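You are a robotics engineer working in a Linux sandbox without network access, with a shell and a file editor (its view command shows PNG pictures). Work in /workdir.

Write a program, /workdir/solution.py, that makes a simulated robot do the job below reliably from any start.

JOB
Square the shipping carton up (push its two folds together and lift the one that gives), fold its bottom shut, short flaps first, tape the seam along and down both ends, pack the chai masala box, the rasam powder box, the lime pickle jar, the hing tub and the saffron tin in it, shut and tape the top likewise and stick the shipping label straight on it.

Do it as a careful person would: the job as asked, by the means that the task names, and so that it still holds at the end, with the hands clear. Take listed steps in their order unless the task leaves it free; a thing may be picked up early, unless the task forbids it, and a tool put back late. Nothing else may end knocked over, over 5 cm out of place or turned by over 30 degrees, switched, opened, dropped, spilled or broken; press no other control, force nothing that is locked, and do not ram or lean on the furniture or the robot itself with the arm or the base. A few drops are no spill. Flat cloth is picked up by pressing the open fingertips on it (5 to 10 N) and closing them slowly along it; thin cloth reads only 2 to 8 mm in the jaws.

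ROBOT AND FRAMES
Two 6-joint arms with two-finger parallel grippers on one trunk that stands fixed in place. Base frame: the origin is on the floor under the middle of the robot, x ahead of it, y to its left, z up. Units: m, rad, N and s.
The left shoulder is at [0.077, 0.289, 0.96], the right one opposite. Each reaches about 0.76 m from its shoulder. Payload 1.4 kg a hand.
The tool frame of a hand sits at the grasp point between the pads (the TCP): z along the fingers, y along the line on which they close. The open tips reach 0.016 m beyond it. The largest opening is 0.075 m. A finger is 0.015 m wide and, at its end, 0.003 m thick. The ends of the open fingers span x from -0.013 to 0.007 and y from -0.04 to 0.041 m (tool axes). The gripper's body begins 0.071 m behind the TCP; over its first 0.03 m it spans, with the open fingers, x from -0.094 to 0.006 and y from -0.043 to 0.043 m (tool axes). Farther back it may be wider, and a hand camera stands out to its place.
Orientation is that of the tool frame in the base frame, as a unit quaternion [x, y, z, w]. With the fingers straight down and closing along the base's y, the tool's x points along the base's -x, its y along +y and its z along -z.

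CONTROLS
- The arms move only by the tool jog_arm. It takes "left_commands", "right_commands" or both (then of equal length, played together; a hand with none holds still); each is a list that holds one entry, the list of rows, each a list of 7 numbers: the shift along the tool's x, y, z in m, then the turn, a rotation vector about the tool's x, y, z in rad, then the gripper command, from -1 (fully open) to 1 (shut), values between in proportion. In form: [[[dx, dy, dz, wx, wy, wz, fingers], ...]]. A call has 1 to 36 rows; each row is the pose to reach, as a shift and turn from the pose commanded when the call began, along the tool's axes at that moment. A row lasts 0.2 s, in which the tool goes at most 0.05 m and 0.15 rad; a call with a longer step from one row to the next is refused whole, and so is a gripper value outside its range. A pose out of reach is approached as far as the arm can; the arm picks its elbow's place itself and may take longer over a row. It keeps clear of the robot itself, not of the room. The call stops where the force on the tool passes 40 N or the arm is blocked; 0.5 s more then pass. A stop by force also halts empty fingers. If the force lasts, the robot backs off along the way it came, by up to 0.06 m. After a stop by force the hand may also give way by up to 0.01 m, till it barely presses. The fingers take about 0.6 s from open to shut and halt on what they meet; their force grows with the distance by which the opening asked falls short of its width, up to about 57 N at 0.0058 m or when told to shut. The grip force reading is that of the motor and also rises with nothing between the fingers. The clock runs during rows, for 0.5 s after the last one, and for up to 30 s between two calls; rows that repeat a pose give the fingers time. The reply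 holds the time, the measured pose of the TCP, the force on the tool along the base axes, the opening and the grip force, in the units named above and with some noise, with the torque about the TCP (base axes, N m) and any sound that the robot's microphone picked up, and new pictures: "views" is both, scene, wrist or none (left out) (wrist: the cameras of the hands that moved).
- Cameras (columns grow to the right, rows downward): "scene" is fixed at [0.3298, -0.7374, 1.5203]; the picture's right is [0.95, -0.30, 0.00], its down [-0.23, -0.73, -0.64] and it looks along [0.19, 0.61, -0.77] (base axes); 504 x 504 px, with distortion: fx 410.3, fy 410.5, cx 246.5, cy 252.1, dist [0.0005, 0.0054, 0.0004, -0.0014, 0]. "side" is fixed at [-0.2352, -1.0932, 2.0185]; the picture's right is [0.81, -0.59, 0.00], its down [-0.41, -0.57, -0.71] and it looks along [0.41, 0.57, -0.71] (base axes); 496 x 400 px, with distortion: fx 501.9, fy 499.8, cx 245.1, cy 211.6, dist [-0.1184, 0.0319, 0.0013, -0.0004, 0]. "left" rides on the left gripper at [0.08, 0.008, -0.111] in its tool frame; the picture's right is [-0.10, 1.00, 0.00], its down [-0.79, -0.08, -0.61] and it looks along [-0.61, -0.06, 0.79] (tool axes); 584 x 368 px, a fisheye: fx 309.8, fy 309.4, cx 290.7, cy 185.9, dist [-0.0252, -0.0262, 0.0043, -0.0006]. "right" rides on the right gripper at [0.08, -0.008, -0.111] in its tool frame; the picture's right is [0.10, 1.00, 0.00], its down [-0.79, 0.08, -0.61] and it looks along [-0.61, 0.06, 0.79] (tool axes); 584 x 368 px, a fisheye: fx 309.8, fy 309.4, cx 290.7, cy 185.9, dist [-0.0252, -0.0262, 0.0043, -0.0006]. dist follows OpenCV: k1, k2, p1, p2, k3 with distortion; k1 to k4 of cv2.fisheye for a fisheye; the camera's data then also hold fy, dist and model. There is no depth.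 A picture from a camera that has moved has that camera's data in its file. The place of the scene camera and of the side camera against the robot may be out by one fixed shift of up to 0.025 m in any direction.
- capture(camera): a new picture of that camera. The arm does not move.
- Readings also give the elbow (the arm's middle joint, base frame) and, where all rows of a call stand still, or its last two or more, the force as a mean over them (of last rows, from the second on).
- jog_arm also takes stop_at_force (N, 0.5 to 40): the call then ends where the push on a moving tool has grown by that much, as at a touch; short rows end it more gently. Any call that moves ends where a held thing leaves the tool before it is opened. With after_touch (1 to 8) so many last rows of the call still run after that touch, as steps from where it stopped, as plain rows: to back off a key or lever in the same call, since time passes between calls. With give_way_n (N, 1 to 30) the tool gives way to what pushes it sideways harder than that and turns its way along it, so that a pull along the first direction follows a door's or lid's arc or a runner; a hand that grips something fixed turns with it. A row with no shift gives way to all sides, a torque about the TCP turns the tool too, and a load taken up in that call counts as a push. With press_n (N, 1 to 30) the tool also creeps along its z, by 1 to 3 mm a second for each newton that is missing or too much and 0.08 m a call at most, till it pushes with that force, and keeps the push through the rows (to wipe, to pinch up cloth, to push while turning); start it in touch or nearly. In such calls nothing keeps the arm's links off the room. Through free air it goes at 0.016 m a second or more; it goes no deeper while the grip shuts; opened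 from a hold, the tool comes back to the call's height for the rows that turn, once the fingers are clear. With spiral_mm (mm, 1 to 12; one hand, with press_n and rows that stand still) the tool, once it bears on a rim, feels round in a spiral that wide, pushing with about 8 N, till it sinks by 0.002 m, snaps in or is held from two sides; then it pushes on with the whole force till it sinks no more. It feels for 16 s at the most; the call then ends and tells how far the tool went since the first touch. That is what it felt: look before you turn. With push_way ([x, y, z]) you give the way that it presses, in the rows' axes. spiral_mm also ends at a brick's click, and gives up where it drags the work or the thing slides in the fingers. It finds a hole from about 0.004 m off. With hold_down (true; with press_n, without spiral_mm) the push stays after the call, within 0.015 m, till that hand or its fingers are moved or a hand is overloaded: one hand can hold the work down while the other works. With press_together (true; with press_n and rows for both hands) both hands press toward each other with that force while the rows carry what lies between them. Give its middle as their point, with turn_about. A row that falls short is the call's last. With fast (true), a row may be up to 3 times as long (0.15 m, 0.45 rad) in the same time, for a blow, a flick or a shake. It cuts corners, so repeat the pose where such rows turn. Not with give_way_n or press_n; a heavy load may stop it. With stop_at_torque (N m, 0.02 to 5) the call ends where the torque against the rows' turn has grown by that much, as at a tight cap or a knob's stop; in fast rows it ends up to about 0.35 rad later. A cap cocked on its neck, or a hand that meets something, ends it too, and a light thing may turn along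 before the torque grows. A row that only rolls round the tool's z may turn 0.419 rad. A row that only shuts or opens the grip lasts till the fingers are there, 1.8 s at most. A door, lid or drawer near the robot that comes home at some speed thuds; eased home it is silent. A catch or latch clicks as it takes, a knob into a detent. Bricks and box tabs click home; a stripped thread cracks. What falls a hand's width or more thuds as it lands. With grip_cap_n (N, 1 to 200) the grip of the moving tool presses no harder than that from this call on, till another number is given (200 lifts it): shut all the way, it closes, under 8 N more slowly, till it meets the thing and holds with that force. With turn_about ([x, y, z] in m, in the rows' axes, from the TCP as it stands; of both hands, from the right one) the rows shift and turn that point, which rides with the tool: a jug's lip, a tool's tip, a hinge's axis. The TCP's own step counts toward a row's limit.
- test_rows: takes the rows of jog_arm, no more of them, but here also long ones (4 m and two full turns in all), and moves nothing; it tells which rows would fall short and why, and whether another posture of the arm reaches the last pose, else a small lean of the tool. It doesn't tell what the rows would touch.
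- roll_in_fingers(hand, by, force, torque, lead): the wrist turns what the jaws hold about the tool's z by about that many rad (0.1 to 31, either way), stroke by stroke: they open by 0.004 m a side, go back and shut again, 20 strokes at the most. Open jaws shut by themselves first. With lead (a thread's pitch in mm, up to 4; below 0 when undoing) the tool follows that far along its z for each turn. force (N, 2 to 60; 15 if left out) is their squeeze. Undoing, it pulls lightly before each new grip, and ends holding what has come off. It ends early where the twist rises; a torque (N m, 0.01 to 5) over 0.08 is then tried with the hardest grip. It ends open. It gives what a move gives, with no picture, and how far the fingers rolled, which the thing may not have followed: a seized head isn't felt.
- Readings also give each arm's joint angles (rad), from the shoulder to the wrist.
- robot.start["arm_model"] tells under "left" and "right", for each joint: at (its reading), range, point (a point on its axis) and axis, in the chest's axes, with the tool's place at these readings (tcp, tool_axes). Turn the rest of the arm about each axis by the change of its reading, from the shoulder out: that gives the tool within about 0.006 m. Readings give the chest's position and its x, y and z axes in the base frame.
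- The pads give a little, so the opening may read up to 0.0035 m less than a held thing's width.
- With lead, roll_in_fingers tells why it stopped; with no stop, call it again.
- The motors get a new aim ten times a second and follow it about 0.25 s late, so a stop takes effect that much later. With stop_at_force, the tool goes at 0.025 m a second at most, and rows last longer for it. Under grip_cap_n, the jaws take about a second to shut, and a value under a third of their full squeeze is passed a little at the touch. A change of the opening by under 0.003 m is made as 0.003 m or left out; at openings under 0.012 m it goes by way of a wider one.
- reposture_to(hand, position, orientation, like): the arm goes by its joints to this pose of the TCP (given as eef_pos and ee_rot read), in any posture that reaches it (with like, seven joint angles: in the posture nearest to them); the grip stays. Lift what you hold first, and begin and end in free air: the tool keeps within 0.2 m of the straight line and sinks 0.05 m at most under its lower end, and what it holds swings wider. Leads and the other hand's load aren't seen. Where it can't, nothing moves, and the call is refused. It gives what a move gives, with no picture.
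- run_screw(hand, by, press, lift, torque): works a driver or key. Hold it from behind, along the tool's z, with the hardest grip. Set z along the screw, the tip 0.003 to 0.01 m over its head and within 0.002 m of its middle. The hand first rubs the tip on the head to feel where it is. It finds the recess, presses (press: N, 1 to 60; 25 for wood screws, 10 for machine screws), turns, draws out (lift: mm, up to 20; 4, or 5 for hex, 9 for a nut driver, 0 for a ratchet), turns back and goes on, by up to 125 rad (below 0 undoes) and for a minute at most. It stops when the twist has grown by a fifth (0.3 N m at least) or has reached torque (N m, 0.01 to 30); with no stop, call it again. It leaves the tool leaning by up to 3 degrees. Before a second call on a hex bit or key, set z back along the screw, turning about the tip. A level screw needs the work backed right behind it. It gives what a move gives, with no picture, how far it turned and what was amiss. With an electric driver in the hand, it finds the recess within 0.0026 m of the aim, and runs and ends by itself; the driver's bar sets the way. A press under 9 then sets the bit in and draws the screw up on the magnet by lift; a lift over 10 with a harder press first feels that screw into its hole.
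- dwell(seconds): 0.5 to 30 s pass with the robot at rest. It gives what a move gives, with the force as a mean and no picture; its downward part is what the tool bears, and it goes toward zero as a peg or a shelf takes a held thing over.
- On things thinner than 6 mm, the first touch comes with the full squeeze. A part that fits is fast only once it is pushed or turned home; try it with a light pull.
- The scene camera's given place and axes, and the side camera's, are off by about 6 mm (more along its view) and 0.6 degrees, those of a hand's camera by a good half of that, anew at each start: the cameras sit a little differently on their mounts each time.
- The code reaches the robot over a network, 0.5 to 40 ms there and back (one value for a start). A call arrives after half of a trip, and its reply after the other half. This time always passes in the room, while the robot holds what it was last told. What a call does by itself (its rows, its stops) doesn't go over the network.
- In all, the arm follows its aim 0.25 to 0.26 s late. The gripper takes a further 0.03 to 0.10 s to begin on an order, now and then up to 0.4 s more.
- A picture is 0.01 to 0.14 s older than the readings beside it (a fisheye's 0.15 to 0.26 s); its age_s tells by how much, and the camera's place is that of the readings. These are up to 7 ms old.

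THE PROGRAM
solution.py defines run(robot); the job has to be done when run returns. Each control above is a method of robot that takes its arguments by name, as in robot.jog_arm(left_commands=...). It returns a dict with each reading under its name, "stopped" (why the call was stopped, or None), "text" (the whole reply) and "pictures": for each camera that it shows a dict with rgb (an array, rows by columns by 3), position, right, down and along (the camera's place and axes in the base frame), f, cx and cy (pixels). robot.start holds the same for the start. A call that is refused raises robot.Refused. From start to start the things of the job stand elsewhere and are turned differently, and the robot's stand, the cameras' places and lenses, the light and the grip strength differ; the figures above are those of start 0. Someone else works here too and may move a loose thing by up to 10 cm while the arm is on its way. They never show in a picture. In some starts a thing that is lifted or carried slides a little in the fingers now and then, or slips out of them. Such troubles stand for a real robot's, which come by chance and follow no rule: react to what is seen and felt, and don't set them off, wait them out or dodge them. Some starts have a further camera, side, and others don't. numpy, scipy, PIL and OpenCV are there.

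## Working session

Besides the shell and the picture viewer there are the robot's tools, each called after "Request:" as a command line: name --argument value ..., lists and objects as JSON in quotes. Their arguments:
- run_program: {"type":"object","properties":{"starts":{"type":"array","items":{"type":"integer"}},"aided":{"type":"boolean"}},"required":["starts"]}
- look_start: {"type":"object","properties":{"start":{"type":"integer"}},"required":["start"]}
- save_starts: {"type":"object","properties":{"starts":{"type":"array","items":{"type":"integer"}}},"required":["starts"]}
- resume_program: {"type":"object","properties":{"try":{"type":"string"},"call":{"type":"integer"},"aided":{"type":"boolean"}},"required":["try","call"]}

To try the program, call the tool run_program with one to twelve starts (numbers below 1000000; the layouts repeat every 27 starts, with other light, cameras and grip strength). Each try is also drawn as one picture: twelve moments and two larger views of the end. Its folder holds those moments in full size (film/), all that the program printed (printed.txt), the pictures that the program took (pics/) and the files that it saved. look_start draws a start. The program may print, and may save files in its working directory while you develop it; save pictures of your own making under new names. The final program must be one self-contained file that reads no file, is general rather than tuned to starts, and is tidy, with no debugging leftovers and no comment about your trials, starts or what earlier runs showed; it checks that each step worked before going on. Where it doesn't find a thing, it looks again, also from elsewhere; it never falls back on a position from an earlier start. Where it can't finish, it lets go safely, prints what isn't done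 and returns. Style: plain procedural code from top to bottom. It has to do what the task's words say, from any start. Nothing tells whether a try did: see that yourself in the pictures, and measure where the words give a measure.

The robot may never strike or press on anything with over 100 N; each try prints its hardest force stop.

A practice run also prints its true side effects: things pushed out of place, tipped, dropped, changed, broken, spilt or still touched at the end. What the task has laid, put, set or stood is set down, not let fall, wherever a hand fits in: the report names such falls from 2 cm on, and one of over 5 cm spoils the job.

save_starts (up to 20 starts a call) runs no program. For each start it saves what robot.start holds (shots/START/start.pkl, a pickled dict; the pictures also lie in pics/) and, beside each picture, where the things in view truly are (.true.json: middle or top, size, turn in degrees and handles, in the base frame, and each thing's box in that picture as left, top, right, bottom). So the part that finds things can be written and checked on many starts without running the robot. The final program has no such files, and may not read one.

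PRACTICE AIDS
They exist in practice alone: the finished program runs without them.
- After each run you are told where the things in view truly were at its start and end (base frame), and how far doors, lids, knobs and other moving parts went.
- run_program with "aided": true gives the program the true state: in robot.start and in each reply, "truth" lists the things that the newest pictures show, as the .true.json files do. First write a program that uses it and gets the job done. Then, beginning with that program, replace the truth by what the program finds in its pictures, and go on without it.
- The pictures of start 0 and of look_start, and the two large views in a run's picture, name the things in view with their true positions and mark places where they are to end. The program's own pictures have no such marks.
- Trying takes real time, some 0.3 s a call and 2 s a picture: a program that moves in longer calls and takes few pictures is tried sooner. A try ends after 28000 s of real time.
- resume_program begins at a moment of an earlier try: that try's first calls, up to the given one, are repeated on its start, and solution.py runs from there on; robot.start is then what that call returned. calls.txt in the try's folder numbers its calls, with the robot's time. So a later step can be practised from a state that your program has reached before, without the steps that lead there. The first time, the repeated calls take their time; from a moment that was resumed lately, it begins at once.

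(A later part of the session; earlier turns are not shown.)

```bash
cd /workdir && cat src/things.py src/carton.py
```

```text
from calib import *
import itertools
from scipy.optimize import minimize

# Least and greatest hue (degrees) and saturation of the colours that things are told by.
HUES = {'red': (-14, 9, 0.3, 1), 'orange': (10, 23, 0.55, 1), 'tape': (20, 38, 0.53, 1), 'card': (24, 41, 0.27, 0.9), 'yellow': (41, 58, 0.6, 1),
        'cream': (42, 62, 0.22, 0.55), 'lime': (75, 124, 0.25, 1), 'green': (128, 168, 0.27, 1)}
# Length, breadth, height, whether it is round, and colours.
GOODS = {'hing tub': (0.04, 0.04, 0.062, True, 'yellow red'), 'saffron tin': (0.046, 0.046, 0.036, True, 'red'),
         'lime pickle jar': (0.052, 0.052, 0.07, True, 'lime cream'), 'chai masala box': (0.056, 0.034, 0.075, False, 'green'),
         'rasam powder box': (0.056, 0.034, 0.075, False, 'orange')}


def colours(cam):
    """A picture's pixels by colour."""
    if 'colours' not in cam:
        brown(cam)
        hue, sat, val = cv2.split(cv2.cvtColor(cam['im'] / 255, cv2.COLOR_RGB2HSV))
        hue = (hue + 40) % 360 - 40
        px = project(cam, ground(0.34, 0.72, -0.7, 0.34, TABLE, 0.006))
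        px = px[in_view(cam, px, 2)].astype(int)
        s, v = sat[px[:, 1], px[:, 0]], val[px[:, 1], px[:, 0]]
        v = v[(s < 0.09) & (v > 0.33)]
        if len(v) > 600:
            G.level[cam['name']] = np.percentile(v, 60)
        level = G.level.get(cam['name'], 0.55)
        C = {name: (hue > a) & (hue < b) & (sat > c) & (sat <= d) & (val > 0.3 * level) for name, (a, b, c, d) in HUES.items()}
        C['red'] &= (val > 0.65 * level) | (sat > 0.7)
        C['white'] = (sat < 0.25) & (val > min(1.35 * level, 0.92))
        C['paper'] = C['white'] | ((sat > 0.08) & (sat < 0.27) & (hue > 20) & (hue < 65) & (val > 1.05 * level))
        C['table'] = (sat < 0.12) & (val > 0.65 * level) & ~C['paper']
        C['drab'] = C['table'] | ((sat < 0.27) & (hue > 5) & (hue < 45) & (val > 0.6 * level) & ~C['white'])
        C['dark'] = (sat < 0.35) & (val < 0.6 * level)
        cam['colours'] = C
    return cam['colours']


def votes(cam, kind):
    """Where a picture speaks for a thing (1) and against it (-1); kind is 'its colours / colours that cannot hide it'."""
    if kind not in cam:
        C = colours(cam)
        yes, no = (sum((C[name] for name in names.split()), np.zeros(cam['rgb'].shape[:2], np.float32)) > 0 for names in kind.split('/'))
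        cam[kind] = cv2.GaussianBlur((yes.astype(np.float32) - (no & ~yes)) * unhidden(cam), (0, 0), 0.8)
    return cam[kind]


def sweep(cams, stamp, turns, area, avoid=()):
    """The place in an area at which some points [(kind, x, y, z)] of a thing best match the pictures."""
    cell, rim = 0.005, 0.005 * math.ceil(max(math.hypot(x, y) for _, x, y, _ in stamp) / 0.005 + 1)
    maps = {}
    for kind, z in {(e[0], e[3]) for e in stamp}:
        P = ground(area[0] - rim, area[1] + rim, area[2] - rim, area[3] + rim, TABLE + z, cell)
        maps[kind, z] = 0
        for cam in cams:
            px = project(cam, P)
            maps[kind, z] += sample(votes(cam, kind), px) * (in_view(cam, px, 2) & ((P - cam['p']) @ cam['R'][:, 2] > 0))
    k = round(rim / cell)
    P = P[k:-k, k:-k]
    free = np.ones(P.shape[:2])
    for x, y, r in avoid:
        free *= np.hypot(P[..., 0] - x, P[..., 1] - y) > r
    best = (-np.inf, None)
    for t in np.radians(turns):
        total = 0
        for kind, x, y, z in stamp:
            i, j = k + np.round(rot(Z, t)[:2, :2] @ V(x, y) / cell).astype(int)
            total = total + maps[kind, z][i:i + P.shape[0], j:j + P.shape[1]]
        total = cv2.GaussianBlur(total * free / len(stamp), (0, 0), 1.0) - 100 * (1 - free)
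        i = np.unravel_index(total.argmax(), total.shape)
        if total[i] > best[0]:
            best = (total[i], V(*P[i][:2], t))
    return best[1]


def windows(cams, parts, margin):
    """For each picture that shows the parts, the votes round them at a scale that suits their size."""
    out = []
    for cam in cams:
        P = np.vstack([np.vstack(lumps) for lumps in parts.values()])
        if ((P - cam['p']) @ cam['R'][:, 2]).max() < 0.03:
            continue
        px, H, W = project(cam, P), *cam['rgb'].shape[:2]
        pad = margin * cam['f'][0] / np.linalg.norm(P.mean(0) - cam['p']) + 2
        lo, hi = np.maximum(px.min(0) - pad, 0).astype(int), np.minimum(px.max(0) + pad, (W, H)).astype(int)
        if (hi - lo).min() > 4:
            k = int(np.clip(400 / (hi - lo).max(), 1, 4))
            out.append((cam, lo, k, {kind: cv2.resize(votes(cam, kind)[lo[1]:hi[1], lo[0]:hi[0]], None, fx=k, fy=k) for kind in parts}))
    return out


def outlines(window, parts):
    """For each kind, a window's votes and the mask of the convex lumps of that kind."""
    cam, lo, k, crops = window
    for kind, lumps in parts.items():
        px = np.clip(((project(cam, np.vstack(lumps)) - lo + 0.5) * k - 0.5) * 16, -3e5, 3e5).astype(np.int32)
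        mask, i = np.zeros(crops[kind].shape, np.uint8), 0
        for lump in lumps:
            cv2.fillConvexPoly(mask, cv2.convexHull(px[i:i + len(lump)]), 1, cv2.LINE_8, 4)
            i += len(lump)
        yield crops[kind], mask


def support(cams, parts):
    """The sum of the votes inside the outline of some parts."""
    return sum(crop[mask > 0].sum() / w[2] ** 2 for w in windows(cams, parts, 0.0) for crop, mask in outlines(w, parts))


def match(cams, shape, x, steps, margin=0.04):
    """Moves a shape's unknowns x till its outline best matches the pictures.

    shape(x) gives {kind: [points of a convex lump]}. Returns x, the share of the votes inside the outline that
    speak for it, and the share of the outline that they fill in the best picture."""
    x, steps = np.array(x, float), np.array(steps, float)
    for scale in (1.0, 0.3):
        wins = windows(cams, shape(x), margin)
        if not wins:
            return x, 0.0, 0.0

        def lack(d):
            parts = shape(x + d * steps)
            return 2.0 * d @ d - sum(cv2.mean(crop, mask)[0] * cv2.countNonZero(mask) / w[2] ** 2 for w in wins for crop, mask in outlines(w, parts))
        simplex = np.vstack([np.zeros(len(x)), np.eye(len(x)) * scale]) - scale / (len(x) + 1)
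        x = x + steps * minimize(lack, simplex[0], method='Nelder-Mead', options=dict(initial_simplex=simplex, xatol=0.03, fatol=1e9, maxfev=70 * len(x))).x
    tally = np.array([sum(V(np.maximum(crop[mask > 0], 0).sum(), np.abs(crop[mask > 0]).sum(), mask.sum()) for crop, mask in outlines(w, shape(x))) / w[2] ** 2 for w in wins])
    return x, tally[:, 0].sum() / (tally[:, 1].sum() + 1), (tally[:, 0] / (tally[:, 2] + 30)).max()


def good_shape(name):
    a, b, high, is_round, hues = GOODS[name]
    body = drum(0, 0, a / 2, 0, high) if is_round else cuboid(-a / 2, a / 2, -b / 2, b / 2, 0, high)
    return lambda x: {hues + ' / drab': [placed(x, body)]}


def fit_good(cams, name, x, turns):
    """Place (x, y, turn) of one of the goods near x, starting from each of some turns; None if it is not there."""
    steps = (0.008, 0.008, 0.0 if GOODS[name][3] else 0.16 * len(turns), 0.003)
    fits = [match(cams, good_shape(name), (*x[:2], t, 0), steps, 0.02) for t in turns]
    x, pure, full = max(fits, key=lambda e: e[1] + e[2])
    log('   found', name, x.round(4), round(pure, 2), round(full, 2))  # dev
    return x[:3] if pure > 0.65 and full > 0.4 else None


def find_good(cams, name):
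    """Place (x, y, turn) of one of the goods, or None."""
    _, _, high, is_round, hues = GOODS[name]
    kind = hues + ' / drab'
    own = hues.split()[0] + ' / drab red yellow'
    stamp = [(kind, x, y, high * 0.5) for x, y in ((0.012, 0), (-0.012, 0), (0, 0.012), (0, -0.012))] + [(kind, 0, 0, high * 0.9), (kind, 0, 0, high * 0.1)]
    stamp += [(own, 0, 0, high * (0.95 if 'lime' in own else 0.2))] * 4
    avoid = [(*G.at[n][:2], 0.03) for n in GOODS if n != name and n in G.at]
    avoid += [(*placed(G.at['gun'][:3], V(x, -0.01, 0))[:2], 0.06) for x in (-0.12, -0.05, 0.04) if 'gun' in G.at]
    return fit_good(cams, name, sweep(cams, stamp, [0], (0.2, 0.85, -0.35, 0.46), avoid), [0] if is_round else [0, 1.05, 2.1])


# The tape gun's roll, its hub and its handle, in its frame: x to its nose, y to the top of its roll, z up as it lies.
ROLL, HUB, HANDLE = drum(0.039, 0.008, 0.054, -0.024, 0.024), drum(0.039, 0.008, 0.038, 0.024, 0.026), cuboid(-0.1535, -0.025, -0.029, -0.009, -0.016, 0.016)
RED, HEAD = 'red / table card', block((0.07, 0, 0), 0, (0.17, 0.125, 0.058))


def gun_frame(x):
    """Origin and axes of the gun at x = (x, y, turn) as it lies flat on the table, or at x = (x, y, turn, height, pitch, roll)."""
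    high, pitch, roll = x[3:] if len(x) > 3 else (0, 0, 0)
    return V(x[0], x[1], TABLE + 0.029 + high), rot(Z, x[2]) @ rot(Y, pitch) @ rot(X, roll)


def gun_shape(x):
    p, A = gun_frame(x)
    return {'tape red / table': [p + ROLL @ A.T], RED: [p + HUB @ A.T, p + HANDLE @ A.T]}


def fit_gun(cams, guesses, margin):
    """Place of the tape gun near one of some guesses, or None if it is not there."""
    fits = [match(cams, gun_shape, x, (0.006, 0.006, 0.06, 0.008, 0.08, 0.15)[:len(x)], margin) for x in guesses]
    x, pure, full = max(fits, key=lambda e: support(cams, gun_shape(e[0])) + support(cams, {RED: gun_shape(e[0])[RED]}))
    log('   found gun', x.round(3), round(pure, 2), round(full, 2))  # dev
    if len(x) > 3 and x[3] < 0.015 and gun_frame(x)[1][2, 2] > 0.94:
        return fit_gun(cams, [x[:3]], margin)
    return x if pure > 0.8 and full > (0.4 if len(x) == 3 else 0.7) else None


def find_gun(cams):
    """Place of the tape gun however it lies or stands, or None; first its handle, hub and roll are sought in a grid of votes in space."""
    cell, size = 0.01, (72, 120, 40)
    P = V(0.18, -0.9, TABLE - 0.01) + cell * np.indices(size).reshape(3, -1).T
    red, roll = np.zeros((2, len(P)), np.float32)
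    for cam in cams:
        px = project(cam, P)
        shown = in_view(cam, px, 2) & ((P - cam['p']) @ cam['R'][:, 2] > 0.05)
        for grid, kind in ((red, 'red / table'), (roll, 'tape red / table')):
            vote = shown * sample(votes(cam, kind), px)
            grid += np.minimum(vote, 2 * vote)
    solid = [G.blocks['table']] + ([block(G.box.c - Z * 0.12, G.box.psi, (WIDE, LONG, 0.2))] if G.box.flaps else [])
    red, roll = np.where(gaps(P, 0, solid) < 0, -3, np.clip((red, roll), -3, 3))
    middle, ring = V(-0.09, -0.019, 0), drum(0, 0, 1, 0, 0)[::8]
    stamp = [(red, X * x) for x in (-0.055, -0.03, 0, 0.03, 0.055)]
    stamp += [(grid, V(0.039, 0.008, z) + d * r - middle) for d in ring for grid, r, z in ((red, 0.024, 0.025), (roll, 0.047, -0.008))]
    at, rated, guesses = np.argsort(-red)[:np.clip((red > 1.3).sum(), 1, 6000)], [], []
    for turn, pitch, side in np.radians(list(itertools.product(range(-180, 180, 10), range(-60, 61, 12), range(-120, 121, 30)))):
        A = gun_frame((0, 0, turn, 0, pitch, side))[1]
        score = sum(grid.take(at + int(np.round(A @ d / cell) @ (size[1] * size[2], size[2], 1)), mode='clip') for grid, d in stamp)
        p = P[at[score.argmax()]] - A @ middle
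        rated.append((score.max(), A, V(p[0], p[1], turn, p[2] - TABLE - 0.029, pitch, side)))
    for score, A, x in sorted(rated, key=lambda e: -e[0])[:600]:
        if score > 1.25 * len(stamp) and len(guesses) < 5 and all(np.trace(A.T @ gun_frame(y)[1]) < 2.4 for y in guesses):
            guesses.append(x)
            log('   hunt', len(at), round(score, 1), x.round(2))  # dev
    return fit_gun(cams, guesses, 0.03) if guesses else None


def find_label(cams, area=(0.35, 0.85, -0.15, 0.4)):
    """Middle and heading (from its free end into the feeder) of the label, or None."""
    stamp = [('white /', x, y, 0.075) for x in (-0.048, -0.024, 0, 0.024, 0.048) for y in (-0.03, 0.03)]
    stamp += [('/ white', x, y, 0.075) for x in (-0.048, -0.024, 0, 0.024, 0.048) for y in (-0.05, 0.05)]
    stamp += [('dark / white', 0.072, y, 0.075) for y in (-0.03, 0, 0.03)] + [('/ white', -0.07, y, 0.075) for y in (-0.03, 0, 0.03)]

    def shape(x):
        return {'white / table': [placed(x, cuboid(-0.057, 0.057, -0.038, 0.038, 0.075, 0.075))]}
    avoid = [(*placed(G.at['leaflet'], V(x, y, 0))[:2], 0.09) for x in (0.05, 0.15) for y in np.linspace(-0.18, 0.18, 7)]
    x, pure, full = match(cams, shape, sweep(cams, stamp, range(-90, 90, 6), area, avoid), (0.005, 0.005, 0.08), 0.02)
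    log('   found label', x.round(4), round(pure, 2), round(full, 2))  # dev
    return x if pure > 0.55 and full > 0.4 else None


def find_leaflet(cams):
    """Middle of the leaflet's front edge on the table, and the way it leans back."""
    stamp = [('paper / table', 0.02, y, 0.027) for y in np.linspace(-0.19, 0.19, 7)] + [('table / paper', -0.015, y, 0) for y in np.linspace(-0.19, 0.19, 7)]
    stamp += [('table / paper', 0.02, y, 0.027) for y in (-0.23, 0.23)]
    return sweep(cams, stamp, range(-24, 25, 2), (0.6, 0.95, -0.5, 0.1))


def find_edge(cams, axis, lo, hi, along):
    """Where along an axis (0 or 1), between lo and hi, the table top ends."""
    u, v = np.meshgrid(np.arange(min(lo, hi) - 0.016, max(lo, hi) + 0.016, 0.002), np.arange(*along, 0.01), indexing='ij')
    P = np.stack([*((u, v), (v, u))[axis], np.full(u.shape, TABLE)], -1)
    step = 0
    for cam in cams:
        px = project(cam, P)
        top = sample(votes(cam, 'table /'), px)[::int(np.sign(hi - lo))]
        seen = (in_view(cam, px, 2) & ((P - cam['p']) @ cam['R'][:, 2] > 0))[::int(np.sign(hi - lo))]
        step = step + sum(((top[8 + k:len(top) - 8 + k] - top[8 - k:len(top) - 8 - k]) * (seen[16:] & seen[:-16])).sum(1) for k in (2, 4, 8))
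    return u[::int(np.sign(hi - lo)), 0][8 + step.argmax()]
from things import *

RIM = 0.051
SIDES = ('left', 'right', 'far', 'near')
CARDBOARD = 'card tape / table paper'
LOOKOUT = {'left': (V(0.28, 0.13, 1.04), lean(-72, 38, -70)), 'right': (V(0.22, -0.34, 1.02), lean(0, 45, -35))}


def sides(c, psi, skew=0.0):
    """For each side of a carton whose rim has its middle at c: the middle of its hinge, its outward direction and its length."""
    square, leaning = rot(Z, psi), rot(Z, psi + skew)
    return {'left': (c + square @ Y * LONG / 2 - Z * CARD, leaning @ Y, WIDE), 'right': (c - square @ Y * LONG / 2 - Z * CARD, -leaning @ Y, WIDE),
            'far': (c + leaning @ X * WIDE / 2, square @ X, LONG), 'near': (c - leaning @ X * WIDE / 2, -square @ X, LONG)}


def panels(c, psi, skew, flaps, legs):
    """Walls and upper flaps as (middle of one edge, its direction, way to the opposite edge, length); legs: the lower flaps are straight."""
    out = {}
    for name, (hinge, n, length) in sides(c, psi, skew).items():
        a, along = deg(flaps[name]), np.cross(Z, n)
        out['wall ' + name] = (hinge, along, -Z * (2 * (hinge[2] - c[2] + RIM) + (FLAP if legs else 0.002)), length)
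        out['flap ' + name] = (hinge, along, (Z * math.cos(a) - n * math.sin(a)) * FLAP, length - 0.006)
    return out


def sheets(parts):
    """The panels, with their thickness, cut into lumps that are small enough to stay convex in a fisheye's picture."""
    out = []
    for mid, along, way, length in parts.values():
        A = np.array([along * length, way, unit(np.cross(along, way)) * CARD])
        out += [mid + cuboid(a, a + 0.5, 0, 1, -0.5, 0.5) @ A for a in (-0.5, 0)]
    return out


def set_box(**news):
    """Notes what is known of the standing carton (c, psi, skew, legs, angles of the upper flaps), also as obstacles."""
    box = G.box
    for key, value in news.items():
        (box.flaps if key in SIDES else vars(box))[key] = value
    box.c = V(*box.c[:2], TABLE + (2 * RIM + FLAP if box.legs else 2 * RIM + 0.002))
    G.blocks.pop('carton', None)
    for name, (mid, along, way, length) in panels(box.c, box.psi, box.skew, box.flaps, box.legs).items():
        G.blocks[name] = (mid + way / 2, frame(way, x=along), V(length, CARD, np.linalg.norm(way)) / 2)
    return box.c, box.psi


def look(*hands):
    """New pictures from the fixed cameras, and from these hands once they are at their lookouts."""
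    away = {h: LOOKOUT[h] for h in hands if np.abs(reach(h, *LOOKOUT[h]) - G.q[h]).max() > 0.02 or G.grip[h] > -1}
    if away:
        travel(away, grip=-1.0, hold=2)
    G.cams = [snap(name) for name in (*hands, *G.watchers)]
    if hands: log('   lookout', *((lag(h) * 1000).round() for h in hands)) if max(np.linalg.norm(lag(h)) for h in hands) > 0.007 else 0  # dev
    return G.cams


def fit_box(cams, legs, free, guess=None, loose=1.0):
    """Fits the standing carton's place, and its skew and flaps if named in free. Returns the news, the fit's purity and its score."""
    box = G.box
    rim = TABLE + (2 * RIM + FLAP if legs else 2 * RIM + 0.002)

    def news(x):
        return {'skew': box.skew, **box.flaps, 'c': V(x[0], x[1], rim), 'psi': x[2], 'legs': legs, **dict(zip(free, x[3:]))}

    def shape(x):
        n = news(x)
        return {CARDBOARD: sheets(panels(n['c'], n['psi'], n['skew'], n, legs))}
    x = [*(guess or (*box.c[:2], box.psi)), *(box.skew if k == 'skew' else box.flaps[k] for k in free)]
    x, pure, _ = match(cams, shape, x, [0.012 * loose, 0.012 * loose, 0.08 * loose, *(0.08 if k == 'skew' else 12 for k in free)], 0.04 * loose)
    return news(x), pure, covered(cams, shape(x))


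def covered(cams, parts):
    """The share of the cardboard in and just round an outline that lies inside it."""
    inside = near = 0.0
    for w in windows(cams, parts, 0.03):
        for crop, mask in outlines(w, parts):
            reach = int(0.025 * w[2] * w[0]['f'][0] / np.linalg.norm(parts[CARDBOARD][0][0] - w[0]['p'])) | 1
            card = np.maximum(crop, 0) / w[2] ** 2
            inside, near = inside + card[mask > 0].sum(), near + card[cv2.dilate(mask, np.ones((2 * reach + 1,) * 2)) > 0].sum()
    return inside / (near + 1)


def see_box(*hands, free=(), close=()):
    """Measures the standing carton, also with hands that stay close to it; returns the middle of its rim and its turn."""
    cams = look(*hands) + [snap(h) for h in close]
    best = fit_box(cams, G.box.legs, free)
    if min(best[1:]) < 0.94:
        tries = [fit_box(cams, G.box.legs, free, (*(G.box.c[:2] + d), G.box.psi), 3.0) for d in ((0, 0), (0.06, 0), (-0.06, 0), (0, 0.06), (0, -0.06))]
        best = max([best] + tries, key=lambda e: e[1] + e[2])
    G.box.sure = min(best[1:])
    set_box(**best[0])
    G.spy.box(cams, best, free)  # dev
    return G.box.c, G.box.psi


def tape_seen(way):
    """What the last look showed at some distances along the seam from its middle and on down the end walls: tape (1), bare card (-1) or neither."""
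    A, u = rot(Z, G.box.psi), np.clip(way, -0.122, 0.122)
    P = G.box.c + np.stack(np.broadcast_arrays(V(-0.045, -0.012, 0.012, 0.045)[:, None], u, 0.002 - np.abs(way - u)), -1) @ A.T
    out = np.where((way == u)[:, None], Z, np.sign(u)[:, None] * (A @ Y))
    tape, bare = np.zeros((2, len(way)), bool)
    for cam in G.cams:
        brown(cam)
        px, to = project(cam, P), cam['p'] - P[1]
        rb, rg = sample(cam['rb'], px), sample(cam['rg'], px)
        card = is_card(rb, rg) & in_view(cam, px, 2) & (sample(unhidden(cam), px) > 0.9)
        shown = card[0] & card[3] & ((to * out).sum(1) > 0.2 * np.linalg.norm(to, axis=1))
        more = rb[1:3].max(0) - np.maximum(rb[0], rb[3])
        tape, bare = tape | (shown & (more > 0.13)), bare | (shown & card[1] & card[2])
    return np.where(tape, 1, -1 * bare)


def lying_frame(x):
    """Middle and axes of the opened carton as it lies on a long wall, bottom flaps toward the robot; x = (x, y, turn, skew)."""
    return V(x[0], x[1], TABLE + WIDE / 2 * math.cos(x[3]) + CARD / 2), rot(Z, x[2]) @ rot(Y, -math.pi / 2)


def lying_shape(x):
    mid, A = lying_frame(x)
    return {CARDBOARD: [mid + lump @ A.T for lump in sheets(panels(Z * RIM, 0, x[3], dict.fromkeys(SIDES, 0), True))]}


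def see_lying(guess):
    """Place (x, y, turn, skew) of the lying carton and how well that fits."""
    cams = look(*HANDS)
    fits = [match(cams, lying_shape, (*guess[:3], deg(skew)), (0.015, 0.015, 0.08, 0.15), 0.07) for skew in (-18, -45, -75)]
    x, pure, cover = max(((x, pure, covered(cams, lying_shape(x))) for x, pure, _ in fits), key=lambda e: e[1] + e[2])
    G.spy.lying(cams, x, pure, cover)  # dev
    return x, min(pure, cover)


def see_flat(guess):
    """Place (x, y, turn) of the flat carton, looked for near a guess and then everywhere."""
    cams = look(*HANDS)

    def shape(x):
        return {CARDBOARD: [placed(x, cuboid(a * 0.135, (a + 1) * 0.135, b * 0.1025, (b + 1) * 0.1025, 0.002, 0.012)) for a in (-1, 0) for b in (-2, -1, 0, 1)]}
    x, pure, _ = match(cams, shape, guess, (0.015, 0.015, 0.08), 0.07)
    if min(pure, covered(cams, shape(x))) < 0.94:
        anew = find_flat(cams)
        if anew is None:
            raise Trouble('the flat carton is not to be seen')
        anew[2] += math.pi * round((guess[2] - anew[2]) / math.pi)
        x, pure, _ = match(cams, shape, anew, (0.01, 0.01, 0.05), 0.05)
    G.spy.flat(cams, x, pure, covered(cams, shape(x)))  # dev
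    G.blocks['carton'] = block((*x[:2], TABLE + 0.007), x[2], (0.272, 0.41, 0.014))
    return x
```

```bash
cd /workdir && cat src/scene.py src/handling.py
```

```text
from carton import *

# Poses (place, heading, tilt, roll) from which the hands look over the table, and shifts of them for a second and third look.
OVERVIEW = {'left': [(0.43, 0.1, 0.97, -60, 10, -100), (0.27, 0.11, 0.97, -50, 20, -50), (0.48, 0.25, 0.95, -50, 10, 10)],
            'right': [(0.48, -0.53, 1.0, -50, 40, -100), (0.22, -0.64, 0.97, -20, 20, -10), (0.46, -0.27, 1.04, -40, 30, 10)]}
ELSEWHERE = (V(0, 0, 0), V(0.04, -0.03, 0.01), V(0.02, 0.04, -0.02))


def note(name, x):
    """Records where a thing stands on the table, also as an obstacle."""
    G.at[name] = x
    if name in GOODS:
        a, b, high, is_round, _ = GOODS[name]
        G.blocks[name] = block(placed(x, Z * high / 2), x[2], (a - 0.004 * is_round, b - 0.004 * is_round, high))
    elif name == 'gun':
        p, A = gun_frame(x)
        G.blocks['gun'] = (p + A @ HEAD[0], A, HEAD[2])
        G.blocks['handle'] = (p + A @ V(-0.085, -0.019, 0), A, V(0.07, 0.011, 0.017))
    elif name == 'label':
        G.blocks['feeder'] = block(placed(x, V(0.026, 0, 0.0375)), x[2], (0.12, 0.118, 0.075))
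        G.blocks['label'] = block(placed(x, Z * 0.073), x[2], (0.114, 0.076, 0.004))
    elif name == 'leaflet':
        A = rot(Z, x[2]) @ rot(Y, -math.atan2(0.265, 0.193))
        G.blocks['leaflet'] = (placed(x, V(0, 0, 0)) + A @ V(0.164, 0, -0.03), A, V(0.164, 0.22, 0.035))


def overview(hands, attempt):
    cams = []
    for i in range(3):
        travel({h: (V(*OVERVIEW[h][i][:3]) + ELSEWHERE[attempt], lean(*OVERVIEW[h][i][3:])) for h in hands}, grip=-1.0, hold=2)
        cams += [snap(h) for h in hands]
    return cams + [snap(name) for name in G.watchers]


def spot_thing(cams, name):
    return find_gun(cams) if name == 'gun' else find_label(cams) if name == 'label' else find_good(cams, name)


def find(name, first=0):
    """Looks the table over for a thing, and again from elsewhere."""
    for attempt in range(first - (name == 'gun' and not first), len(ELSEWHERE)):
        x = spot_thing(look('right') + [snap('left')] if attempt < 0 else overview(['right' if name == 'gun' else 'left'], attempt), name)
        if x is not None:
            note(name, x)
            return x
    raise Trouble(f'the {name} is not to be seen')


def recheck(names):
    """Looks anew for those of some goods that the last look showed to be gone from their places."""
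    for name in names:
        if support(G.cams, good_shape(name)(G.at[name])) < -20:
            log('   gone', name)  # dev
            find(name)


def furnish(front, left, right):
    G.table = (front, left, right)
    G.blocks['wall'] = block((0.5, left + 0.11, 1), 0, (2, 0.1, 2))
    G.blocks['table'] = block(((front + 1) / 2, (left + right) / 2, TABLE - 0.04), 0, (1 - front, left - right, 0.08))


def survey():
    """Finds the table's edges and everything on it."""
    G.blocks.update(wall=block((0.5, 0.46, 1), 0, (2, 0.1, 2)), stand=block((0, 0, 0.68), 0, (0.32, 0.9, 0.41)), mast=block((-0.02, 0, 1.2), 0, (0.1, 0.1, 0.7)))
    cams = overview(HANDS, 0)
    furnish(find_edge(cams, 0, 0.22, 0.40, (-0.72, 0.32)), find_edge(cams, 1, 0.52, 0.3, (0.36, 0.8)), find_edge(cams, 1, -0.95, -0.65, (0.36, 0.8)))
    note('leaflet', find_leaflet(cams))
    for name in ('gun', *GOODS, 'label'):
        x = spot_thing(cams, name)
        note(name, find(name, 1) if x is None else x)
        G.spy.thing(name)  # dev
from scene import *

# The gun's roller, and balls that cover the gun.
ROLLER = V(0.1415, -0.0505, 0)
GUN_BALLS = np.array([(x, -0.019, 0, 0.017) for x in (-0.14, -0.11, -0.08, -0.05, -0.02)] +
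                     [(0.039 + 0.028 * math.cos(a), 0.008 + 0.028 * math.sin(a), z, 0.026) for a in np.arange(6) * math.pi / 3 for z in (-0.006, 0.006)] +
                     [(0.1415, -0.0505, z, 0.012) for z in (-0.018, 0, 0.018)] + [(0.105, -0.03, z, 0.018) for z in (-0.012, 0.012)])


def grip_for(width):
    return max(-1.0, 1 - width / 0.0375)


def grip_point(name, tilt):
    """Where one of the goods is held, from its foot: ahead of the hand, aside and up.

    It is held by its very top where the hand's camera has to clear the carton's flaps, or the hand's body the table."""
    _, _, high, is_round, _ = GOODS[name]
    if tilt <= 30 and not is_round:
        return Z * (high - 0.003)
    up = np.clip(0.026 + 0.074 * math.sin(deg(tilt)) - 0.09 * math.cos(deg(tilt)), high - 0.012, high + 0.002)
    return V(np.interp(tilt, (54, 70), (0, -0.006)), 0, up)


def good_pose(name, x, turn, tilt, back=0.0):
    """The left hand's pose for holding one of the goods, or backed off from there."""
    R = lean(turn, tilt)
    return V(*x[:2], TABLE) + rot(Z, deg(turn)) @ grip_point(name, tilt) + unit(Z - R[:, 2] / 2) * back, R


def grasps(name, x, tilts, narrow=False):
    """Ways to take one of the goods at x, the easiest first: (merit, heading, tilt, width)."""
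    a, b, _, is_round, _ = GOODS[name]
    ways = [(t, a) for t in range(-150, 91, 15)] if is_round else [(math.degrees(x[2]) + 90 * k, (b, a)[k % 2]) for k in range(0, 4, 2 if narrow else 1)]
    rated = [(merit('left', [good_pose(name, x, turn, tilt, back) for back in (0, 0.028, 0.055)], ('table',), (name,), min(0.075, width + 0.022))
              - 0.008 * (width > b) - 1e-4 * i - 2e-5 * abs((turn - heading('left', x) + 180) % 360 - 180), turn, tilt, width) for turn, width in ways for i, tilt in enumerate(tilts)]
    return sorted((e for e in rated if e[0] > 0), reverse=True)


def good_balls(name, x, turn, tilt):
    """Balls, in the tool's frame, that cover one of the goods once it is taken at x."""
    a, b, high, _, _ = GOODS[name]
    (p, R), r = good_pose(name, x, turn, tilt), min(b, high) / 2
    return np.array([(*((placed(x, V(along, 0, z)) - p) @ R), b / 2) for along in ((b - a) / 2, (a - b) / 2) for z in (r, high - r)])


def pick(name, choose):
    """Takes one of the goods by the grasp that choose(place) gives; returns that grasp, or None where it gives none."""
    confirmed = False
    for _ in range(6):
        x = G.at[name]
        grasp = choose(x)
        if grasp is None:
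            return None
        _, turn, tilt, width = grasp
        travel({'left': good_pose(name, x, turn, tilt, 0.055)}, grip=grip_for(width + 0.024))
        settle('left')
        seen = fit_good([snap(n) for n in ('left', *G.watchers)], name, x, [x[2]])
        if seen is not None and np.linalg.norm((seen - x) * (1, 1, 0.05)) < 0.018:
            ahead, twist = rot(Z, deg(turn)) @ X, 0.0 if GOODS[name][3] else (seen[2] - x[2]) * 0.6
            x, turn = V(*(seen - 0.4 * ahead * ((seen - x) @ ahead))[:2], x[2] + twist), turn + math.degrees(twist)
            note(name, x)
            G.spy.thing(name)  # dev
        elif not confirmed:
            confirmed = np.linalg.norm((find(name) - x)[:2]) < 0.008
            continue
        confirmed = False
        go({'left': [good_pose(name, x, turn, tilt, back) for back in (0.045, 0)]}, step=0.012)
        settle('left')
        if lag('left')[2] < 0.008:
            fingers('left', 1.0, grip_cap_n=25)
            go({'left': [(aim('left')[0] + Z * 0.02, aim('left')[1])]}, step=0.012)
            log('   gripped', name, G.r['left_width'], width)  # dev
            if abs(G.r['left_width'] - width + 0.001) < 0.005:
                del G.blocks[name]
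                G.held['left'], G.load['left'] = good_balls(name, x, turn, tilt), (0.1, np.zeros(3))
                G.carried = (name, x[2] - deg(turn), tilt, width)
                return G.carried
            go({'left': [good_pose(name, x, turn, tilt)]}, step=0.012)
        fingers('left', grip_for(width + 0.024), grip_cap_n=200)
        go({'left': [good_pose(name, x, turn, tilt, 0.06)]}, step=0.02)
        find(name)
    raise Trouble(f'the {name} could not be picked up')


def lower(p, R):
    """Lowers what the left hand holds until it stands; returns how far short of that something stops it."""
    for up in (0.04, 0.012, -0.003):
        if up < 0 and lag('left')[2] < 0.008:
            settle('left')
        go({'left': [(p + Z * up, R)] * (1 + (up < 0))}, step=0.012 if up > 0 else 0.006)
        if lag('left')[2] > (0.02 if up > 0 else 0.013):
            return up + lag('left')[2]
    return 0.0


def put(way, out):
    """Carries what the left hand holds along a way that ends where it is to stand, lets go and leaves by another.

    Where something stops it short of that, it is lifted and lowered again a little to one side."""
    name, twist, tilt, width = G.carried
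    p, R = way[-1]
    back, short = unit(R[:, 0] * (1, 1, 0)), 0.0
    travel({'left': way[0]})
    settle('left')
    go({'left': way[:-1]}, step=0.015)
    for shift in (0 * Z, 0.008 * back, 0.008 * (back + R[:, 1]), 0.008 * (back - R[:, 1]), -0.008 * back, 0 * Z):
        if short:
            G.bias['left'] = np.zeros(6)
            go({'left': [(p + shift + Z * (short + 0.02), R)] * 2}, step=0.015)
        short = lower(p + shift, R)
        log('   put', name, G.r['left_width'], (lag('left') * 1000).round(), round(short * 1000))  # dev
        if not short:
            break
    if short > 0.02:
        go({'left': way[-2::-1]}, step=0.02)
        raise Trouble(f'the {name} does not go down to its place')
    kept, foot = G.r['left_width'] > width - 0.008, pose('left')[0] - R @ lean(0, tilt).T @ grip_point(name, tilt)
    unload('left')
    G.carried = None
    fingers('left', grip_for(width + 0.012), grip_cap_n=200)
    go({'left': [(p + shift + Z * 0.025, R)] + out}, step=0.02)
    note(name, V(*foot[:2], math.atan2(-R[0, 1], R[1, 1]) + twist))
    G.spy.thing(name)  # dev
    return kept


def bring(name, choose, ways):
    """Takes one of the goods and puts it down by ways(), anew if it slips; returns whether there was a grasp for that."""
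    for _ in range(4):
        if not pick(name, choose):
            return False
        try:
            if put(*ways()):
                return True
        except Slipped:
            G.carried = None
            p, R = aim('left')
            go({'left': [(p + Z * 0.03, R, 0.0)]}, grip_cap_n=200)
        find(name)
    raise Trouble(f'the {name} keeps slipping')


def in_the_way(place, high, margin):
    """Whether a thing at some place would be near the room that the work on the carton needs."""
    return gaps(G.needed[:, :3], G.needed[:, 3], [block((*place[:2], TABLE + high / 2), 0, (0.05, 0.05, high))]).min(initial=1) < margin


def free_places(name):
    """Places on the left of the table, clear of the work, where one of the goods could stand; the roomiest first."""
    P = ground(G.table[0] + 0.045, 0.64, 0.1, min(G.table[1] - 0.045, 0.36), TABLE + 0.03, 0.02).reshape(-1, 3)
    gap = gaps(P, 0.03, [b for n, b in G.blocks.items() if n not in ('table', name)])
    order = np.argsort(0.05 * np.linalg.norm(P[:, :2] - (0.45, 0.26), axis=1) - np.minimum(gap, 0.06))
    return [P[i, :2] for i in order if gap[i] > 0.015 and not in_the_way(P[i], GOODS[name][2], 0.016)]


def park(name, tilts=()):
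    """Sets one of the goods aside, where it can later be taken with one of some tilts. Returns whether there was a way."""
    def choose(x):
        for grasp in grasps(name, x, (20, 10, 30, 0, 40, 50, 54, 58, 62, 66, 70, 73, 76))[:6]:
            for place in free_places(name)[:25]:
                for turn in heading('left', place) + V(0, -30, 30, -60, 60, -90, 90):
                    G.aside = (V(*place, x[2] + deg(turn - grasp[1])), turn)
                    poses = [good_pose(name, G.aside[0], turn, grasp[2], back) for back in (0, 0.055)]
                    if merit('left', poses, (), ('table', name), grasp[3] + 0.02) > 0.01 and (not tilts or grasps(name, G.aside[0], tilts, True)):
                        return grasp
        return None
    return bring(name, choose, lambda: way_down(*G.aside))


def way_down(x, turn):
    """The left hand's ways for standing what it holds on the table, and for leaving it."""
    name, _, tilt, _ = G.carried
    p, R = good_pose(name, x, turn, tilt)
    return [(p + Z * 0.04, R), (p, R)], [good_pose(name, x, turn, tilt, 0.06)]


def set_aside():
    if G.carried:
        place = free_places(G.carried[0])[0]
        put(*way_down(V(*place, 0), heading('left', place)))


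def gun_grasp(tilt, flipped, side=0, turn=0):
    """The right hand's pose on the handle in the gun's frame; flipped, its camera is toward the nose.

    Taken from one side or askew, the gun may turn square to the jaws as they shut."""
    return V(-0.052, -0.019, -0.003 + abs(side) / 15000), rot(X, deg(side)) @ rot(Z, deg(turn)) @ rot(Y, -deg(tilt)) @ DOWN @ rot(Z, math.pi * flipped)


def squared(grasp):
    p, R = grasp
    return p, frame(R[:, 2] * (1, 0, 1), Y * np.sign(R[1, 1]))


WORK_GRASP = gun_grasp(30, True)
PLAIN_GRASPS = [gun_grasp(tilt, flipped) for flipped in (False, True) for tilt in (15, 25, 5, 35, 45)]


def odd_grasps():
    """Grasps for a gun that lies awkwardly: all that keep the hand clear of its head."""
    hand = hand_balls(0.05)
    ways = itertools.product((-45, -30, -15, 0, 15, 30, 45, 60), (False, True), range(-105, 106, 15), (0, -25, 25))
    return [(p, R) for p, R in (gun_grasp(*way) for way in ways) if gaps(p + hand[:, :3] @ R.T, hand[:, 3], [HEAD]).min() > 0.003]


def on_gun(x, grasp, back=0.0):
    """The right hand's pose for a grasp on the gun at x, or backed off from there."""
    (p, R), (at, A) = grasp, gun_frame(x)
    out = unit(np.cross(X, R[:, 1]))
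    return at + A @ (p - out * np.sign(out @ R[:, 2]) * back), A @ R


def gun_ease(x, grasp):
    """The merit of a grasp on the gun at x; the fingertips may brush what it rests on."""
    poses, under = [on_gun(x, grasp, back) for back in (0, 0.07)], [name for name in G.blocks if name.startswith(('table', 'leaflet', 'flap'))]
    (p, R), hand = poses[0], hand_balls(0.05)
    sunk = -gaps(p + hand[:, :3] @ R.T, hand[:, 3], [G.blocks[name] for name in under]).min()
    return min(merit('right', poses, under, ('gun', 'handle', 'carton'), 0.05), 2 * (0.012 - sunk))


def carry_gun(grasp):
    p, R = G.grasp = grasp
    G.load['right'], G.point['right'] = (0.36, R.T @ (V(0.02, -0.005, 0) - p)), R.T @ (ROLLER - p)
    G.held['right'] = np.column_stack([(GUN_BALLS[:, :3] - p) @ R, GUN_BALLS[:, 3]])


def grip_gun(x, grasp):
    """Takes the gun's handle and lifts it; returns whether that worked, else the hand backs off."""
    go({'right': [on_gun(x, grasp, back) for back in (0.05, 0)]}, step=0.015)
    settle('right')
    if lag('right')[2] < 0.008:
        fingers('right', 1.0)
        log('   gripped gun', G.r['right_width'], G.r['right_grasp_force'])  # dev
        if 0.0175 < G.r['right_width'] < (0.0255 if abs(grasp[1][1, 1]) > 0.999 else 0.042):
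            del G.blocks['gun'], G.blocks['handle']
            carry_gun(grasp)
            p, R = aim('right')
            go({'right': [(p + Z * (0.03 + 0.04 * abs(R[2, 1])), R)] * 2}, step=0.01)
            log('   lifted gun', G.r['right_width'])  # dev
            carry_gun(squared(grasp) if G.r['right_width'] < 0.0255 else grasp)
            return True
        fingers('right', -0.4)
    go({'right': [on_gun(x, grasp, 0.07)]})
    return False


def take_gun(choose):
    """Takes the gun by the grasp that choose(place) gives; returns where it lay, or None where there is no grasp."""
    for _ in range(6):
        x = G.at['gun'] if 'gun' in G.at else find('gun')
        grasp = choose(x)
        if grasp is None:
            return None
        del G.at['gun']
        travel({'right': on_gun(x, grasp, 0.07)}, grip=-0.4)
        settle('right')
        seen = fit_gun([snap(n) for n in ('right', *G.watchers)], [x], 0.03)
        if seen is None:
            continue
        G.at['gun'] = seen; G.spy.thing('gun'); del G.at['gun']  # dev
        if span(on_gun(x, grasp), on_gun(seen, grasp), 0.025, 0.25) > 1:
            note('gun', seen)
        elif grip_gun(seen, grasp):
            return seen
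    raise Trouble('the tape gun could not be picked up')


def lay_gun(x):
    def above(up):
        p, R = on_gun(x, G.grasp)
        return p + Z * up, R
    travel({'right': above(0.03)}, pace=0.08)
    settle('right')
    go({'right': [above(0.004)]}, step=0.01)
    unload('right')
    go({'right': [above(0.0)] * 2})
    fingers('right', -0.4)
    go({'right': [on_gun(x, G.grasp, 0.07)]})
    note('gun', x[:3])
    G.spy.thing('gun')  # dev


def leave(h):
    """Ends a hand's push, opens it unless it carries something, and draws it back a little."""
    p, R = aim(h)
    go({h: [(p, R, G.grip[h] if G.load[h] else min(G.grip[h], -0.4), 0 * Z), (p, R), (p + Z * 0.04 - R[:, 2] * 0.02, R)]}, step=0.012)
    if not G.load[h]:
        unload(h)


def with_gun(work):
    """Does some work with the gun, and anew when the gun slips out of the hand."""
    for _ in range(4):
        try:
            return work()
        except Slipped:
            leave('right')
    raise Trouble('the tape gun keeps slipping')


def move_gun(goal):
    """Lays the gun elsewhere; returns where it was.

    Where no grasp suits both places, it is laid at a third one first, tipped on an edge if need be."""
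    def choose(x):
        grasp = max(PLAIN_GRASPS, key=lambda g: min(gun_ease(x, g), gun_ease(goal, g)))
        if len(x) > 3 or min(gun_ease(x, grasp), gun_ease(goal, grasp)) < 0:
            grasp = max(odd_grasps(), key=lambda g: min(gun_ease(x, g), 0.012) + 0.02 * np.abs(g[1][1:, 1]).max() + 0.002 * (gun_ease(goal, g) > 0))
        log('   gun way', round(gun_ease(x, grasp), 3), grasp[1][:, 2].round(2), grasp[1][:, 1].round(2))  # dev
        if gun_ease(x, grasp) < -0.004:
            raise Trouble('the tape gun lies out of reach')
        return grasp

    def work():
        starts.append(take_gun(choose))
        places = [goal] + [V(0.45, -0.56, deg(turn), high, 0, deg(roll)) for high, roll in ((0, 0), (0.02, 30), (0.024, -30)) for turn in (30, -10, 70, -50, 110, -90, 150, -130, 180)]
        place = max(places, key=lambda x: min(gun_ease(x, G.grasp), 0.0 if x is goal else -1e-6))
        log('   to', place.round(2), round(gun_ease(place, G.grasp), 3))  # dev
        lay_gun(place)
        return place is goal and abs(G.grasp[1][1, 1]) > 0.999
    starts = []
    for _ in range(4):
        if with_gun(work):
            return starts[0]
    raise Trouble('the tape gun cannot be brought to its place')


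def fetch_gun():
    """Takes the gun as it is held for taping."""
    for _ in range(3):
        if take_gun(lambda x: WORK_GRASP if len(x) == 3 and gun_ease(x, WORK_GRASP) > 0 else None) is not None:
            return
        move_gun(G.rack)
    raise Trouble('the tape gun lies out of reach')
```

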